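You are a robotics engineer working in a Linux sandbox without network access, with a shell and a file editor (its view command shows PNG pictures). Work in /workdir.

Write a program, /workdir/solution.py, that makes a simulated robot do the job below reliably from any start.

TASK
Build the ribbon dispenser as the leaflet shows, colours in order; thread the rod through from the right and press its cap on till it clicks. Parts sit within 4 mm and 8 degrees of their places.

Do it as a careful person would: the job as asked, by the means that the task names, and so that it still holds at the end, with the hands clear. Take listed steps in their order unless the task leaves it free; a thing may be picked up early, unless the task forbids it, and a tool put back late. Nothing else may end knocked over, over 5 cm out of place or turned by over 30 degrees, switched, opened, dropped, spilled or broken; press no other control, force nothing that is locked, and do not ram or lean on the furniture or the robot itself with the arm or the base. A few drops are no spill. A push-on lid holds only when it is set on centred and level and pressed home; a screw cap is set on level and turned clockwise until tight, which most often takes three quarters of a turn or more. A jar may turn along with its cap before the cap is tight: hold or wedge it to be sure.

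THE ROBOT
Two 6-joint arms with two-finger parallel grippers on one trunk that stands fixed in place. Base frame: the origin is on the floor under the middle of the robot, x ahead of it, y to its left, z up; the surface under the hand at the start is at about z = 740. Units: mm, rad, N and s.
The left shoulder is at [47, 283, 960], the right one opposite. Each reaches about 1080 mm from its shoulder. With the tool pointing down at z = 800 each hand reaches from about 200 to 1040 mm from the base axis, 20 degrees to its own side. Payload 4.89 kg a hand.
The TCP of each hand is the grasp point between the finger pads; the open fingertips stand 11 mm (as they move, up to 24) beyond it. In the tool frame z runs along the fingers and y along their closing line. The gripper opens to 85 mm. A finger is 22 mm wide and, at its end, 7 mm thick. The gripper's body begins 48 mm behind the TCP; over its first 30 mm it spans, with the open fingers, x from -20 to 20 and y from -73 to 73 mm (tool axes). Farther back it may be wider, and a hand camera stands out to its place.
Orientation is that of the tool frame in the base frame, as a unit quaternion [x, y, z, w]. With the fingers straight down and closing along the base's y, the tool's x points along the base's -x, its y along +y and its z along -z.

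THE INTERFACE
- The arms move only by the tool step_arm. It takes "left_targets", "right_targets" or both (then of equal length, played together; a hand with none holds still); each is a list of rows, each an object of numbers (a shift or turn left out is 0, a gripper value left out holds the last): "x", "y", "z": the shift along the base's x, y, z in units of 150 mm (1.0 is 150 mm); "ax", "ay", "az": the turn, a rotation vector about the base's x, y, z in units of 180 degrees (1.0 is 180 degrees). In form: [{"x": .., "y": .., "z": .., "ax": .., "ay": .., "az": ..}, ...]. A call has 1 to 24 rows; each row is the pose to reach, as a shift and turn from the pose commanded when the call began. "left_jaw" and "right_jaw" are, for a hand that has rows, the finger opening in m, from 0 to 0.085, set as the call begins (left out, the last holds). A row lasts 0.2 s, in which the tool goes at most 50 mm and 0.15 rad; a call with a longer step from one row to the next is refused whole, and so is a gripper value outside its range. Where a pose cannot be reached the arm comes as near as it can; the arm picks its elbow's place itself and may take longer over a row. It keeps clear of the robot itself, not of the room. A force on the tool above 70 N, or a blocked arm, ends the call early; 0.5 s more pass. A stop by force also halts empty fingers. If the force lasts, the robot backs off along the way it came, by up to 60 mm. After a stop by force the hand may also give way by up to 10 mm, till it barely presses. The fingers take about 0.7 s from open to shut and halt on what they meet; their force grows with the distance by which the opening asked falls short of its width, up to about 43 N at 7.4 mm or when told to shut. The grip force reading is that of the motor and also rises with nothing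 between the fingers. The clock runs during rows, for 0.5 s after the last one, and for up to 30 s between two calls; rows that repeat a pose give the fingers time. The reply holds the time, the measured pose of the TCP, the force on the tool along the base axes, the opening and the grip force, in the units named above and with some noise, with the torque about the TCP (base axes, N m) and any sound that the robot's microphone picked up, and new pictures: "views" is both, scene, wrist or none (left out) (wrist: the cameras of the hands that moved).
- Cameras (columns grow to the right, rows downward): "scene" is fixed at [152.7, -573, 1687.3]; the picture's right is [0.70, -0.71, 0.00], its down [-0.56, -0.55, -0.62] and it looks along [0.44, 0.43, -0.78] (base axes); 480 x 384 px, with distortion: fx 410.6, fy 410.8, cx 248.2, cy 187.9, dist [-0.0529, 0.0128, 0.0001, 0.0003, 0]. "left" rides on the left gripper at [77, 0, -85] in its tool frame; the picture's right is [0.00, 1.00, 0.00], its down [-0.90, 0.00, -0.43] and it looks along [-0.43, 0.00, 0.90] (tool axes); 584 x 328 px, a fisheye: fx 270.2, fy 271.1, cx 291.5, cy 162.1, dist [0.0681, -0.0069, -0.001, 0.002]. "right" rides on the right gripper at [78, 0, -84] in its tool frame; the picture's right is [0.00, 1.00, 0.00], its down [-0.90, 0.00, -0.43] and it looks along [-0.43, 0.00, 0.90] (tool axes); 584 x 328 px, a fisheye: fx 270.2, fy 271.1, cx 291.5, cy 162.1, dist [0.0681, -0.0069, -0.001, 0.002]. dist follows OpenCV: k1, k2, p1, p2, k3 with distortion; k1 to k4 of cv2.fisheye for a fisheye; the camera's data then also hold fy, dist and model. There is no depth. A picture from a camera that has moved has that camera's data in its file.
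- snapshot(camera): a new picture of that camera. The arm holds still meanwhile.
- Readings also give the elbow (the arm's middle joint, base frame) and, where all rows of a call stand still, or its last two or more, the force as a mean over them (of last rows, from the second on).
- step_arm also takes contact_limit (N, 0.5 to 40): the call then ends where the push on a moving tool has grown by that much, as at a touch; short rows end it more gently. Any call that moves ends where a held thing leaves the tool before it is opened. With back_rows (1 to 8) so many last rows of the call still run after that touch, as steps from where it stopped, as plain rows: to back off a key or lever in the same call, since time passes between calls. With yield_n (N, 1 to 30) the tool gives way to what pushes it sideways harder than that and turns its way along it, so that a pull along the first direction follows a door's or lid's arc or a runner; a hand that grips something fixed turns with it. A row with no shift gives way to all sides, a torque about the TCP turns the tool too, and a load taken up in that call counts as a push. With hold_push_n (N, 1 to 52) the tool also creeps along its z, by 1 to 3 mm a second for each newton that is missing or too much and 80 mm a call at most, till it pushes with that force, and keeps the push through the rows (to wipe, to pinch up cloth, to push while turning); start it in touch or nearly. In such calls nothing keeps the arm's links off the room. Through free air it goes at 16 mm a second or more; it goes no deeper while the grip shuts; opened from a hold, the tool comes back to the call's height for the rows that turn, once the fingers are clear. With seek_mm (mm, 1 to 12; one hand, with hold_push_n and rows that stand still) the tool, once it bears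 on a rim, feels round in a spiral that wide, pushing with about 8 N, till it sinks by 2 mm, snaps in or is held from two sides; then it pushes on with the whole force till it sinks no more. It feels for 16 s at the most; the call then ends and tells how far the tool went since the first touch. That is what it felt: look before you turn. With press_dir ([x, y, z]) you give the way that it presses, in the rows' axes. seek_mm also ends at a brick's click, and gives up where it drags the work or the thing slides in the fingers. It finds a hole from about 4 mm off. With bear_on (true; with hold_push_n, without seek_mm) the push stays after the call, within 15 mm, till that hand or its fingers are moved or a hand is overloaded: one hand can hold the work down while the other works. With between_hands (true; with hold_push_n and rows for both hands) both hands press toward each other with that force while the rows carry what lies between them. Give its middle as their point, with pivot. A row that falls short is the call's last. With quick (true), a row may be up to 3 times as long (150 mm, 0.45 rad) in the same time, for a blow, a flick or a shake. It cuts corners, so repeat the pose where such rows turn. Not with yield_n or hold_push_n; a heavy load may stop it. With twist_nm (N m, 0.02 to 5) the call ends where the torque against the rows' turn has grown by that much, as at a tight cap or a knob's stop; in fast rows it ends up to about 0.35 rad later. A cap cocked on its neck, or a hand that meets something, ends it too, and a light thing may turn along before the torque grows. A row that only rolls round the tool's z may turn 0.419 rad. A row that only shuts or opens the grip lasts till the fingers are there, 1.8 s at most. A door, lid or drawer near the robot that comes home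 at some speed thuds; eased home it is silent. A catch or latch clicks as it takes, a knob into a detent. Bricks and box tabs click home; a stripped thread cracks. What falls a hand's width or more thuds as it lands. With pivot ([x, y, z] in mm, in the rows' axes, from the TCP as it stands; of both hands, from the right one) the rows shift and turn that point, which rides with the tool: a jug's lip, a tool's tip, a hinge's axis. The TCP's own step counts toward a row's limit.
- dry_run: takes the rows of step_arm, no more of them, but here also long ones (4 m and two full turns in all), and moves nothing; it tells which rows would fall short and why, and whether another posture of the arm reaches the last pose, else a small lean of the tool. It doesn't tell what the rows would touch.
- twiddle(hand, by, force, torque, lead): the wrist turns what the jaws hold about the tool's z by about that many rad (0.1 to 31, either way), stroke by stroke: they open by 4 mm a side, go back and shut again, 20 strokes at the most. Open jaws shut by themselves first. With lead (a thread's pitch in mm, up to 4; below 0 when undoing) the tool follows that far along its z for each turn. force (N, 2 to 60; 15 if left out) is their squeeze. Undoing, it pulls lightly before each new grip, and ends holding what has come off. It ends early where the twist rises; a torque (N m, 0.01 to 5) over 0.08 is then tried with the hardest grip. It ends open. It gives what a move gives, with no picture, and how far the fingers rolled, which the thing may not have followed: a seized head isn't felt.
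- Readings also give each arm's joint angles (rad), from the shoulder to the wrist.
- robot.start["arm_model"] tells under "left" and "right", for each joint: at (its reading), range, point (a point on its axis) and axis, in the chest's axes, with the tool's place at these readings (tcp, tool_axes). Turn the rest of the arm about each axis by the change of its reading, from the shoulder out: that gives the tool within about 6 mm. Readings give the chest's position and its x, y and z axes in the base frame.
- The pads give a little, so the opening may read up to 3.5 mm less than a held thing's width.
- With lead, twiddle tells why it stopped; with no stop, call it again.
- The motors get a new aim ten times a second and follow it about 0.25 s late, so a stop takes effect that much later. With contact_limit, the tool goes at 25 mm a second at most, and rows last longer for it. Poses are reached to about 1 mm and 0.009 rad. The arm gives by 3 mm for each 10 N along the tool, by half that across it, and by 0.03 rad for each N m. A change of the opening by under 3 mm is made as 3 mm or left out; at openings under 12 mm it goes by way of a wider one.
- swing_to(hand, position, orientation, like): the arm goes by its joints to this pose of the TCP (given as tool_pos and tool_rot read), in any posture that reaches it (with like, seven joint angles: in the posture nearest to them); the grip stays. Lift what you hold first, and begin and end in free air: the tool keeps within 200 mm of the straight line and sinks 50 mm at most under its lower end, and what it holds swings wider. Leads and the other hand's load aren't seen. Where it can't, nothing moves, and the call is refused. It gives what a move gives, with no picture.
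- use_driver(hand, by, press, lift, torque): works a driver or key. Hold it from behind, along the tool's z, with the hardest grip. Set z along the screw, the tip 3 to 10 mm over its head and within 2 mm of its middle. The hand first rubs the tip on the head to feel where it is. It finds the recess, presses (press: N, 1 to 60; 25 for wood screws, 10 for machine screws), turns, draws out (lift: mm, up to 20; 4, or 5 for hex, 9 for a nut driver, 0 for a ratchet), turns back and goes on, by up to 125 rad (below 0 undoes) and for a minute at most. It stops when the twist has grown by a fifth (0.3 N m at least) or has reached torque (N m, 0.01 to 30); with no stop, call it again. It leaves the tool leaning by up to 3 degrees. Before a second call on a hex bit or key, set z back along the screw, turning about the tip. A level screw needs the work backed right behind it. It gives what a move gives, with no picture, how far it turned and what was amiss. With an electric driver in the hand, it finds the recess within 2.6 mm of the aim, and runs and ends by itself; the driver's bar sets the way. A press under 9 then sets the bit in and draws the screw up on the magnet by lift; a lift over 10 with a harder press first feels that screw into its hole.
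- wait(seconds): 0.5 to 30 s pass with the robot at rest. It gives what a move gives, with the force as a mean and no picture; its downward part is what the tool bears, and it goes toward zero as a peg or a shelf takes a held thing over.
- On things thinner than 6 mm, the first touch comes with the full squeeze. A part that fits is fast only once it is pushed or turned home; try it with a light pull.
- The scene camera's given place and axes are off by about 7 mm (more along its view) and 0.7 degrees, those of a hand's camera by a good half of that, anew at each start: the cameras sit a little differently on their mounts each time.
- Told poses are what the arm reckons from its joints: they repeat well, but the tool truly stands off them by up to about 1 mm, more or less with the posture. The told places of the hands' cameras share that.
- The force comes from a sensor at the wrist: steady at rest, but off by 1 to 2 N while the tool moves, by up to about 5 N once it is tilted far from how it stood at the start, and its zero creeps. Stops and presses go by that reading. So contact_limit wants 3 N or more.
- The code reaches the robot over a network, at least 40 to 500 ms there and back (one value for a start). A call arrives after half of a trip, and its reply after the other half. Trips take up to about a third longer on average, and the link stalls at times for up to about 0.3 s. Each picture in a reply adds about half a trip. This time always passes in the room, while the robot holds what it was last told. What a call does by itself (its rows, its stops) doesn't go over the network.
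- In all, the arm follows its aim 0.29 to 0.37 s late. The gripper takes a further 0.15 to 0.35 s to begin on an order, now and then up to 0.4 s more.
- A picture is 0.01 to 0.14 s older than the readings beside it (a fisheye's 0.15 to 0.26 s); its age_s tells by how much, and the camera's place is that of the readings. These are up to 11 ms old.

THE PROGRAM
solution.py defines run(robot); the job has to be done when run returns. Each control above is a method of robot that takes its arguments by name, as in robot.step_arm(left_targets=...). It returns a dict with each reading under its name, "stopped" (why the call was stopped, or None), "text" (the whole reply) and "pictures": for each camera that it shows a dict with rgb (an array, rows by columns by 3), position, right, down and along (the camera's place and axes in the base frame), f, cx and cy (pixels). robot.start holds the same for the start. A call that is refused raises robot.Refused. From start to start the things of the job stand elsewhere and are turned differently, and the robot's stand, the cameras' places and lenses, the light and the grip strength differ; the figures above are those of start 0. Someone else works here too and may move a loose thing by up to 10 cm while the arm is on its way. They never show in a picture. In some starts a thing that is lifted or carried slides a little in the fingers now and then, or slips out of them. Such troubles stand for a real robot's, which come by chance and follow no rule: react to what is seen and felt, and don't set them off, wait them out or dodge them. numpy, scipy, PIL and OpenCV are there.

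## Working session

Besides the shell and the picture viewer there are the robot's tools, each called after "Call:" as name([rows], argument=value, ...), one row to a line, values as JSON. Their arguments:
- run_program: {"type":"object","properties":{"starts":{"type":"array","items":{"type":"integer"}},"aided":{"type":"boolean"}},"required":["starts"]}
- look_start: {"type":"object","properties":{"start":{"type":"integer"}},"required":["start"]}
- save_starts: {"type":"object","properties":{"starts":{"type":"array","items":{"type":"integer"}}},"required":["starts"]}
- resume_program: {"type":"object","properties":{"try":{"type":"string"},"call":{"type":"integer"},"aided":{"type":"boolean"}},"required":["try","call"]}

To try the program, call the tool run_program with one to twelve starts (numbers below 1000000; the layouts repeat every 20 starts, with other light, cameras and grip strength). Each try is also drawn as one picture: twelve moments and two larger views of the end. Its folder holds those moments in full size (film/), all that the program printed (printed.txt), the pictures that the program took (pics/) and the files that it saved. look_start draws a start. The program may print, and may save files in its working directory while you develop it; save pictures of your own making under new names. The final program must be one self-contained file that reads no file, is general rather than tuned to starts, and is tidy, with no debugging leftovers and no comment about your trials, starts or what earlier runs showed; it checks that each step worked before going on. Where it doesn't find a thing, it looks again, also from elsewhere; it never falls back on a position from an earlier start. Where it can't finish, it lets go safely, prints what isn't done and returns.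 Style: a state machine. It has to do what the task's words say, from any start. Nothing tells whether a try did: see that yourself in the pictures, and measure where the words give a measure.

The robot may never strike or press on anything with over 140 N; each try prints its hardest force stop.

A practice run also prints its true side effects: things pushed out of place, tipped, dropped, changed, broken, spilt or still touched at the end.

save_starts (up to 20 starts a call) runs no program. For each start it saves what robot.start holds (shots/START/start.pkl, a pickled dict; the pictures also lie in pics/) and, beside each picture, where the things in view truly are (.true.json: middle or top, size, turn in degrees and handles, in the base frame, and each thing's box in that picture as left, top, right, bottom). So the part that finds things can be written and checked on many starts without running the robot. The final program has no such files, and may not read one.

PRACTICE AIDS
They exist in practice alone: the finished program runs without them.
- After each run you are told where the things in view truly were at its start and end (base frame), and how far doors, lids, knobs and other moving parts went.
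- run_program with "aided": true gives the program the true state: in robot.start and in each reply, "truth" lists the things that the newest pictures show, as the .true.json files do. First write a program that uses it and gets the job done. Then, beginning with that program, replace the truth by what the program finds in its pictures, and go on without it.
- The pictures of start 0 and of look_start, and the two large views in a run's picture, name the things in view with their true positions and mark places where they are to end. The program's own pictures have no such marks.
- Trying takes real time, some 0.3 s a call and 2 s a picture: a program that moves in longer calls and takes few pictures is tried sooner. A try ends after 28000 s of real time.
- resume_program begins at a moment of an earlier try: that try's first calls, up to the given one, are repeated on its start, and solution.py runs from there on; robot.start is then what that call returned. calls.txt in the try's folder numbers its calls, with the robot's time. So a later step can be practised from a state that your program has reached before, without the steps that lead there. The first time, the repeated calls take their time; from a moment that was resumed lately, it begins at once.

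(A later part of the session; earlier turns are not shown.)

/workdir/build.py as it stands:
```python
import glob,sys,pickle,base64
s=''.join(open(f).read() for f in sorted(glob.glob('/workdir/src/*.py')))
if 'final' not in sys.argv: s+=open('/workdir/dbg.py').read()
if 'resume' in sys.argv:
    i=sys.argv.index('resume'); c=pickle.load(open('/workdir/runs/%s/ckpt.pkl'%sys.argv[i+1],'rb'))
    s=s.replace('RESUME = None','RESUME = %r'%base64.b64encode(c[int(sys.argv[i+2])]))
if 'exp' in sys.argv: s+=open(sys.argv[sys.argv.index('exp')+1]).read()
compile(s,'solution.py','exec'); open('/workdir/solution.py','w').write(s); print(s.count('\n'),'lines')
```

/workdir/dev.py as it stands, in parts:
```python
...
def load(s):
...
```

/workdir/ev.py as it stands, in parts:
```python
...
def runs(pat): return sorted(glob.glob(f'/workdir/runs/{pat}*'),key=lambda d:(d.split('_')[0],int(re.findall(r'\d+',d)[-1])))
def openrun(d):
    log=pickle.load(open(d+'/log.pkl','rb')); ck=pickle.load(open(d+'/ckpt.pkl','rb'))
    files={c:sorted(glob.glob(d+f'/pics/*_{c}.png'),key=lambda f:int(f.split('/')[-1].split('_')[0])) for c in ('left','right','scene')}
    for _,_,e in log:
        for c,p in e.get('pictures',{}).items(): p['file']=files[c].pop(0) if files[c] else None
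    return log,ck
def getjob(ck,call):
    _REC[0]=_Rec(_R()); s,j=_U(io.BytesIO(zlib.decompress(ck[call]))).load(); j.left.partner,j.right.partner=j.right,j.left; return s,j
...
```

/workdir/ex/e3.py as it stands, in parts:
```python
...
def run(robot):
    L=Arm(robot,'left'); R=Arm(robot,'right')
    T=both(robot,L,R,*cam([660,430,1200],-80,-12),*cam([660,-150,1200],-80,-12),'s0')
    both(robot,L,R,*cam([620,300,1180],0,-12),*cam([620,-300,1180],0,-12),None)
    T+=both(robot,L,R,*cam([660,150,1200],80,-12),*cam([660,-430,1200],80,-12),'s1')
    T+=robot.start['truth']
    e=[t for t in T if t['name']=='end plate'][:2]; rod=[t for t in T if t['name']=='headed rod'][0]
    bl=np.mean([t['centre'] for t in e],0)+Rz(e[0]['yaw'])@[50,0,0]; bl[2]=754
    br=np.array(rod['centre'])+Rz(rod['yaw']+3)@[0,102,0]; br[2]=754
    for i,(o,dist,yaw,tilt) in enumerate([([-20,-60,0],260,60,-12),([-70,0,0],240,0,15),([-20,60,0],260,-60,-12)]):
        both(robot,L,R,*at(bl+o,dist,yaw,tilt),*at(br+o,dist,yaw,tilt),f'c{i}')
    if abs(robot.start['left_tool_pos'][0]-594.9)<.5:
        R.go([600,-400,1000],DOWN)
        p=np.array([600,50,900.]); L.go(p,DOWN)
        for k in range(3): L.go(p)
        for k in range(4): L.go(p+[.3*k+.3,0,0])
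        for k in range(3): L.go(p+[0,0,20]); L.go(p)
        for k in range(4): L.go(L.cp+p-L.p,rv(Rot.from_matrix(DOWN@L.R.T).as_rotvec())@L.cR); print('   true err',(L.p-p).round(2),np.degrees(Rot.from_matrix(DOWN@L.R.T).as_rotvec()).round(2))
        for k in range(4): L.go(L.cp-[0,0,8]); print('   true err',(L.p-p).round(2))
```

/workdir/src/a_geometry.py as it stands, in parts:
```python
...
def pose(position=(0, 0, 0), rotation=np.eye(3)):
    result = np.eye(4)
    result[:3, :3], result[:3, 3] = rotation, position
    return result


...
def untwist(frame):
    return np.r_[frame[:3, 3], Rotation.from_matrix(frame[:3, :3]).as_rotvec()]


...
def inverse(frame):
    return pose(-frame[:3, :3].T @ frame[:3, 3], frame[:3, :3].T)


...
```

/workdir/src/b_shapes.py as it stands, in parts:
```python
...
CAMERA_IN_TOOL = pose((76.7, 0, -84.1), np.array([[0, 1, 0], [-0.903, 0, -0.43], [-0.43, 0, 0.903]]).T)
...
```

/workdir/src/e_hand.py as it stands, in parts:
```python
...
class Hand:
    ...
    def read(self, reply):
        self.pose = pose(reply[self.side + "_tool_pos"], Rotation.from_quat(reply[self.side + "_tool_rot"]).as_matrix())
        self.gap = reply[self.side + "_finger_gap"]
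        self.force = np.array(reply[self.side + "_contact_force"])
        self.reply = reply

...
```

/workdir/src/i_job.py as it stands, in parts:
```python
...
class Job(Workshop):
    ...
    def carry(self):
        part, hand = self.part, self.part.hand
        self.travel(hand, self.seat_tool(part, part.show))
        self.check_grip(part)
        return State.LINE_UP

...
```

```bash
cd /workdir && python build.py && python - <<'E'
from ev import *
for d in runs('014')+runs('012_start10')+runs('012_start9'):
    log,ck=openrun(d); out={'left':[],'right':[]}
    for _,_,e in log[1:]:
        for side,p in e.get('pictures',{}).items():
            T=pose(e[side+'_tool_pos'],Rotation.from_quat(e[side+'_tool_rot']).as_matrix())
            C=pose(p['position'],Rotation.from_matrix(np.c_[p['right'],p['down'],p['along']]).as_matrix())
            u=untwist(inverse(T)@C@inverse(CAMERA_IN_TOOL)); out[side].append(np.r_[u[:3],np.degrees(u[3:])])
    print(d[-8:],*[np.mean(v,0).round(1) for v in out.values()],np.std(out['left'],0).round(2))
E
```

```text
1666 lines
4_start1 [ 0.4 -0.1  0.1  0.1  0.  -0.1] [ 0.4  0.1 -0.5 -0.1  0.  -0. ] [0.25 0.22 0.15 0.06 0.07 0.05]
4_start2 [-0.1  0.1  0.1 -0.  -0.  -0. ] [-0.2  0.  -0.3 -0.  -0.1 -0. ] [0.25 0.23 0.18 0.05 0.06 0.04]
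4_start4 [-0.   0.2 -0.  -0.1 -0.  -0. ] [-0.1  0.  -0.2 -0.  -0.1 -0. ] [0.22 0.23 0.13 0.04 0.05 0.05]
_start11 [ 0.3  0.3  0.  -0.  -0.   0. ] [ 0.3  0.4 -0.3  0.  -0.  -0. ] [0.34 0.19 0.2  0.06 0.05 0.05]
_start12 [ 0.  -0.4  0.1 -0.  -0.   0. ] [ 0.2 -0.3 -0.5  0.  -0.   0. ] [0.24 0.16 0.13 0.03 0.04 0.05]
_start13 [ 0.3 -0.3  0.2  0.   0.1 -0. ] [ 0.3 -0.3 -0.4 -0.1  0.   0. ] [0.28 0.16 0.16 0.06 0.06 0.05]
_start14 [ 0.2 -0.3  0.1  0.  -0.1 -0.1] [ 0.1 -0.1 -0.4 -0.  -0.  -0.1] [0.33 0.18 0.2  0.05 0.05 0.04]
_start15 [ 0.4 -0.2  0.2  0.  -0.  -0. ] [ 0.3 -0.2 -0.4 -0.  -0.  -0. ] [0.22 0.23 0.18 0.06 0.04 0.05]
_start16 [ 0.5  0.1  0.2  0.   0.  -0. ] [ 0.5  0.2 -0.4 -0.  -0.  -0. ] [0.21 0.29 0.17 0.05 0.03 0.05]
_start17 [ 0.4 -0.2 -0.1  0.1 -0.   0. ] [ 0.5 -0.  -0.5  0.   0.   0. ] [0.21 0.25 0.18 0.05 0.06 0.06]
_start18 [-0.2  0.1  0.2 -0.  -0.  -0.1] [-0.1 -0.  -0.1 -0.  -0.  -0. ] [0.24 0.25 0.18 0.05 0.04 0.06]
_start19 [ 0.3  0.3  0.  -0.   0.  -0. ] [ 0.2  0.3 -0.3 -0.  -0.   0. ] [0.29 0.19 0.16 0.05 0.05 0.04]
_start10 [ 0.3 -0.3  0.1 -0.  -0.   0.1] [ 0.1 -0.2 -0.4  0.  -0.   0. ] [0.27 0.14 0.16 0.04 0.04 0.04]
2_start9 [-0.2 -0.   0.1 -0.1 -0.  -0. ] [-0.1  0.1 -0.3  0.1 -0.1 -0. ] [0.22 0.28 0.12 0.04 0.06 0.06]
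```

```bash
cd /workdir && python - <<'E'
from ev import *
from collections import Counter
C=Counter()
for d in runs('014')+runs('015')+runs('012'):
    log=pickle.load(open(d+'/log.pkl','rb'))
    for _,kw,e in log[1:]:
        if e.get('stopped'): C[re.sub(r'\d+|left|right','#',e['stopped'])]+=1
for k,v in C.items(): print(v,k)
log=pickle.load(open(runs('015')[0]+'/log.pkl','rb'))
cmd=None
for i,(_,kw,e) in enumerate(log[1:42],1):
    if 'left_targets' not in kw: continue
    r=kw['left_targets'][-1]; d=150*np.array([r[a] for a in 'xyz']); p=np.array(e['left_tool_pos'])
    if np.abs(d).max()>0: print(i,len(kw['left_targets']),d.round(1),'moved',(p-last).round(1),e['left_contact_force'],str(e['stopped'])[:18])
    last=p
E
```

```text
141 stopped in row # (# hand): the force on the tool changed by as much as was asked; the commanded pose now lies on the row's line, as far along as the tool got
17 stopped in row # (# hand): it sank and bears again, or is held from two sides; the commanded pose is now the measured one
2 stopped in row # (# hand): the held thing # the tool; the commanded pose is now the measured one
3 stopped in row # (# hand): the arm was blocked (forearm on something outside); the commanded pose is now the measured one
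4 1 [-0.2  0.2 -0.3] moved [-0.1 -0.1  0. ] [0.7, 0.1, 0.5] None
5 24 [ 0.   0.  -6.5] moved [-0.4  0.8 -6.1] [-0.3, 0.9, 0.4] None
6 7 [ 0.   0.  -9.2] moved [-0.1  0.2 -7.3] [0.4, 0.0, 1.6] stopped in row 7 (
7 6 [ 0.   0.  13.1] moved [ 0.2 -0.4 13.2] [0.4, 0.5, 0.1] None
11 1 [ 0.1 -1.3  0.1] moved [-0.1 -1.5 -0.1] [0.5, 0.3, 0.0] None
12 24 [-0.   0.  -6.5] moved [ 0.7 -0.2 -3.2] [0.0, 0.8, 3.5] stopped in row 21 
13 2 [0.  0.  3.3] moved [ 0.6 -0.5  0.9] [0.0, 0.7, 0.4] None
17 1 [-1.   2.   0.4] moved [-1.5  1.6  0.1] [0.8, 0.6, 0.8] None
18 24 [ 0.  -0.  -6.5] moved [ 0.1  0.5 -5.5] [-0.3, 1.1, 1.1] None
19 5 [ 0.  0. -7.] moved [ 0.2 -0.1 -5.4] [0.4, 0.2, 0.4] stopped in row 5 (
20 6 [ 0.   0.  13.4] moved [ 0.1 -0.1 13.1] [0.7, 0.2, 0.1] None
24 1 [-0.  -1.6 -0.2] moved [-0.4 -1.2  0.2] [0.7, 0.3, 0.1] None
25 24 [-0.   0.  -6.5] moved [ 0.5 -0.6 -3.3] [0.6, -0.2, 2.8] stopped in row 22 
26 2 [0.  0.  3.3] moved [-0.6 -0.3  0. ] [1.3, 1.5, 0.5] None
30 1 [-0.6  3.1 -0.9] moved [-0.1  2.9  0.2] [0.1, 0.1, 0.1] None
31 24 [ 0.  -0.  -6.5] moved [-0.6  0.1 -6.8] [1.1, 0.3, 0.3] None
32 5 [ 0.  0. -6.] moved [ 0.2 -0.4 -3.3] [0.7, -0.3, 1.4] stopped in row 5 (
33 5 [ 0.   0.  12.3] moved [ 0.2  0.  11.9] [0.1, -0.2, -0.2] None
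37 1 [ 1.5 -0.3  0.3] moved [ 1.1 -0.1  1.1] [0.0, 0.0, -0.3] None
38 24 [-0.   0.  -6.5] moved [-0.5  0.1 -4.3] [-0.6, 0.3, 3.1] stopped in row 22 
39 2 [0.  0.  3.9] moved [ 0.9 -0.8  2. ] [0.6, 0.2, -0.1] None
```

```bash
cd /workdir
cat > moved.py <<'E'
import sys,pickle,glob,re,numpy as np
for d in sorted(sum([glob.glob(f'runs/{p}*') for p in sys.argv[1:]],[])):
    try: log=pickle.load(open(d+'/log.pkl','rb'))
    except Exception: continue
    known=[]; out=[]; last=0; hands=[]
    for i,(_,kw,e) in enumerate(log):
        if 'left_tool_pos' in e: hands+=[(i,e['left_tool_pos']),(i,e['right_tool_pos'])]
        if not e.get('pictures') or not e.get('truth'): continue
        for t in e['truth']:
            c=np.array(t['centre']); same=[k for k in known if k[0]==t['name']]
            k=min(same,key=lambda k:np.linalg.norm(k[1]-c),default=None)
            if k is not None and np.linalg.norm(k[1]-c)<6: k[1]=c; k[2]=i; continue
            cands=[k for k in same if np.linalg.norm(k[1]-c)<125 and not any(np.linalg.norm(k[1]-t2['centre'])<6 for t2 in e['truth'] if t2['name']==t['name'])]
            near=min(np.linalg.norm(np.array(p)-c) for j,p in hands[-40:])
            for k in cands:
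                n2=min(np.linalg.norm(np.array(p)-k[1]) for j,p in hands if j>=k[2]-1)
                if n2>45 and near>45: out.append('%s #%d-%d %s->%s'%(t['name'],k[2],i,k[1].astype(int).tolist(),c.astype(int).tolist())); known.remove(k) if False else None; k[0]='x'
            known.append([t['name'],c,i])
    txt=open(d+'/printed.txt').read()
    for m in re.finditer(r'LINE_UP (.*)\n(?:.*base v.*\n)(.*? (?:plate|divider|roll|rod|cap|guide) v2 sc (\S+) n\d+ d(\[.*?\]) r(\[.*?\]).*)',txt):
        dd,r=np.array(eval(m[4])),np.array(eval(m[5]))
        if np.linalg.norm(dd)>3.2 or np.linalg.norm(r)>3.5: out.append('slide '+m[1]+' '+m[2].strip()[:120])
    if out: print(d[5:],*out,sep='\n   ')
E
python moved.py 011 012 014; python - <<'E'
from ev import *
for d in runs('012')+runs('014'):
    log,ck=openrun(d); _,job=getjob(ck,min(ck)); t=[t for _,_,e in log[:30] for t in e.get('truth',[]) if t['name']=='headed rod'][0]
    print(carry(inverse(job.boards[1].pose),t['centre']).round(0).tolist(),end=' ')
E
```

```text
012_start5
   slide end plate f16 #83 plate v2 sc 0.85 n119 d[-0.7, 0.4, 7.2] r[4.4, 0.3, 0.2] err [-0.2, 0.0, 1.5] tilt 5 dyaw 0.5
   slide end plate f18 #92 plate v2 sc 0.81 n113 d[-1.0, -0.8, 4.8] r[0.3, 0.1, -0.2] err [-1.1, 0.6, -0.9] tilt 0 dyaw 0.2
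012_start6
   slide end plate f14 #73 plate v2 sc 0.82 n134 d[-0.1, 0.4, -3.9] r[0.1, 0.0, 0.7] err [-0.4, -0.0, -0.2] tilt 0 dyaw 0.6
012_start7
   slide divider f26 #111 divider v2 sc 0.83 n104 d[0.5, -0.1, -3.8] r[0.0, 0.1, 0.0] err [0.3, -0.1, -0.0] tilt 0 dyaw 0.2
012_start8
   rod cap #31-39 [583, 314, 764]->[583, 305, 764]
014_start1
   headed rod #288-296 [576, -300, 768]->[644, -248, 791]
014_start11
   slide divider f26 #113 divider v2 sc 0.80 n108 d[-0.3, -1.4, -5.8] r[-0.2, 0.0, 0.0] err [-0.0, 0.6, 0.4] tilt 0 dyaw -0.4
   slide divider f32 #132 divider v2 sc 0.81 n108 d[-0.2, -1.2, -5.3] r[-0.2, 0.0, -0.0] err [-0.4, 0.4, -0.1] tilt 0 dyaw 0.3
014_start12
   dispenser base #310-321 [589, -81, 758]->[589, -39, 758]
   end plate #310-321 [597, 1, 784]->[597, 48, 785]
   plywood divider #310-321 [600, -33, 785]->[597, -87, 781]
   plywood divider #310-321 [597, -65, 781]->[597, -87, 781]
   plywood divider #310-321 [596, -97, 781]->[597, -87, 781]
   plywood divider #310-321 [597, -130, 781]->[597, -87, 781]
   taped ribbon roll #310-321 [598, -17, 790]->[598, 33, 794]
   taped ribbon roll #310-321 [598, -49, 790]->[598, 33, 794]
   taped ribbon roll #310-321 [597, -82, 790]->[598, 33, 794]
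   taped ribbon roll #310-321 [597, -114, 790]->[596, -6, 792]
   taped ribbon roll #310-321 [597, -146, 790]->[596, -38, 792]
   rod cap #310-321 [550, 196, 764]->[550, 214, 764]
   divider board #247-321 [602, 164, 747]->[602, 182, 747]
   plywood divider #325-334 [600, 17, 791]->[606, 9, 787]
   taped ribbon roll #325-334 [596, -5, 794]->[606, 23, 796]
   headed rod #325-334 [596, -85, 793]->[599, -95, 791]
   slide divider f40 #163 divider v2 sc 0.76 n108 d[0.3, -2.3, -7.7] r[-1.1, 0.2, 0.1] err [0.2, -0.9, -0.6] tilt 1 dyaw -0.0
   slide cap f81 #335 cap v2 sc 0.83 n33 d[0.6, -0.3, 3.4] r[-0.0, -5.1, -0.0] err [0.6, 1.3, -0.3] tilt 85
014_start13
   dispenser base #132-139 [638, -87, 758]->[632, -87, 758]
   end plate #132-139 [645, -170, 784]->[639, -169, 784]
   plywood divider #132-139 [647, -40, 781]->[641, -39, 781]
   slide divider f26 #113 divider v2 sc 0.79 n105 d[0.9, -0.2, -4.8] r[-0.4, -0.0, 0.1] err [0.5, -1.2, 0.6] tilt 0 dyaw -0.4
014_start14
   dispenser base #54-61 [649, -76, 758]->[648, -70, 758]
   rod cap #64-71 [676, 171, 764]->[676, 165, 764]
014_start16
   rod cap #46-54 [616, 270, 764]->[617, 256, 764]
014_start17
   headed rod #283-291 [551, -352, 768]->[633, -271, 790]
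   dispenser base #292-303 [625, -69, 758]->[625, -45, 758]
   end plate #292-303 [632, 13, 784]->[631, 37, 784]
   plywood divider #292-303 [633, -21, 781]->[634, -92, 781]
   plywood divider #292-303 [633, -53, 781]->[634, -92, 781]
   plywood divider #292-303 [633, -84, 781]->[634, -92, 781]
   plywood divider #292-303 [632, -116, 781]->[634, -92, 781]
   taped ribbon roll #292-303 [632, -5, 790]->[632, 19, 791]
   taped ribbon roll #292-303 [632, -37, 790]->[632, 19, 791]
   taped ribbon roll #292-303 [632, -69, 790]->[632, 19, 791]
   taped ribbon roll #292-303 [632, -101, 790]->[632, 19, 791]
   taped ribbon roll #292-303 [632, -134, 790]->[632, -12, 790]
   dispenser base #316-326 [625, -45, 758]->[624, -69, 758]
   plywood divider #316-326 [634, -92, 781]->[633, -116, 781]
   plywood divider #316-326 [633, -61, 781]->[633, -116, 781]
   plywood divider #316-326 [632, -29, 781]->[633, -116, 781]
   taped ribbon roll #316-326 [632, -12, 790]->[632, -6, 790]
   taped ribbon roll #316-326 [634, -45, 790]->[632, -6, 790]
   taped ribbon roll #316-326 [633, -76, 790]->[632, -6, 790]
   taped ribbon roll #316-326 [633, -109, 790]->[632, -6, 790]
014_start2
   rod cap #45-53 [762, 301, 764]->[763, 290, 764]
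014_start4
   slide rod f74 #301 rod v2 sc 0.54 n267 d[1.7, 0.2, 3.4] r[0.0, -0.3, 0.1] err [0.3, 0.7, 3.5] tilt 90
[1.0, -101.0, 28.0] [2.0, -102.0, 28.0] [3.0, -102.0, 28.0] [3.0, -102.0, 28.0] [2.0, -101.0, 28.0] [1.0, -101.0, 28.0] [1.0, -102.0, 28.0] [2.0, -101.0, 28.0] [2.0, -103.0, 28.0] [2.0, -103.0, 28.0] [1.0, -101.0, 28.0] [2.0, -102.0, 28.0] [3.0, -102.0, 28.0] [1.0, -101.0, 28.0] [1.0, -103.0, 28.0] [1.0, -103.0, 28.0] [1.0, -103.0, 28.0] [0.0, -126.0, 28.0] [2.0, -100.0, 28.0] [1.0, -102.0, 28.0] [2.0, -103.0, 28.0] [2.0, -101.0, 28.0] 
```

```bash
cd /workdir && ls && wc -l src/*.py
```

```text
build.py
cam0.py
dbg.py
dev.py
ed.py
ev.py
ex
mk.sh
mock.py
moved.py
pics
replay.py
runs
shots
solution.py
src
start0
summ.py
t1.py
t10.py
t11.py
t12.py
t13.py
t14.py
t15.py
t2.py
t3.py
t4.py
t5.py
t6.py
t7.py
t8.py
t9.py
tools.py
v
  200 src/a_geometry.py
  141 src/b_shapes.py
  244 src/c_vision.py
  162 src/d_search.py
  172 src/e_hand.py
  118 src/f_bench.py
  151 src/g_parts.py
  188 src/h_workshop.py
  215 src/i_job.py
 1591 total
```

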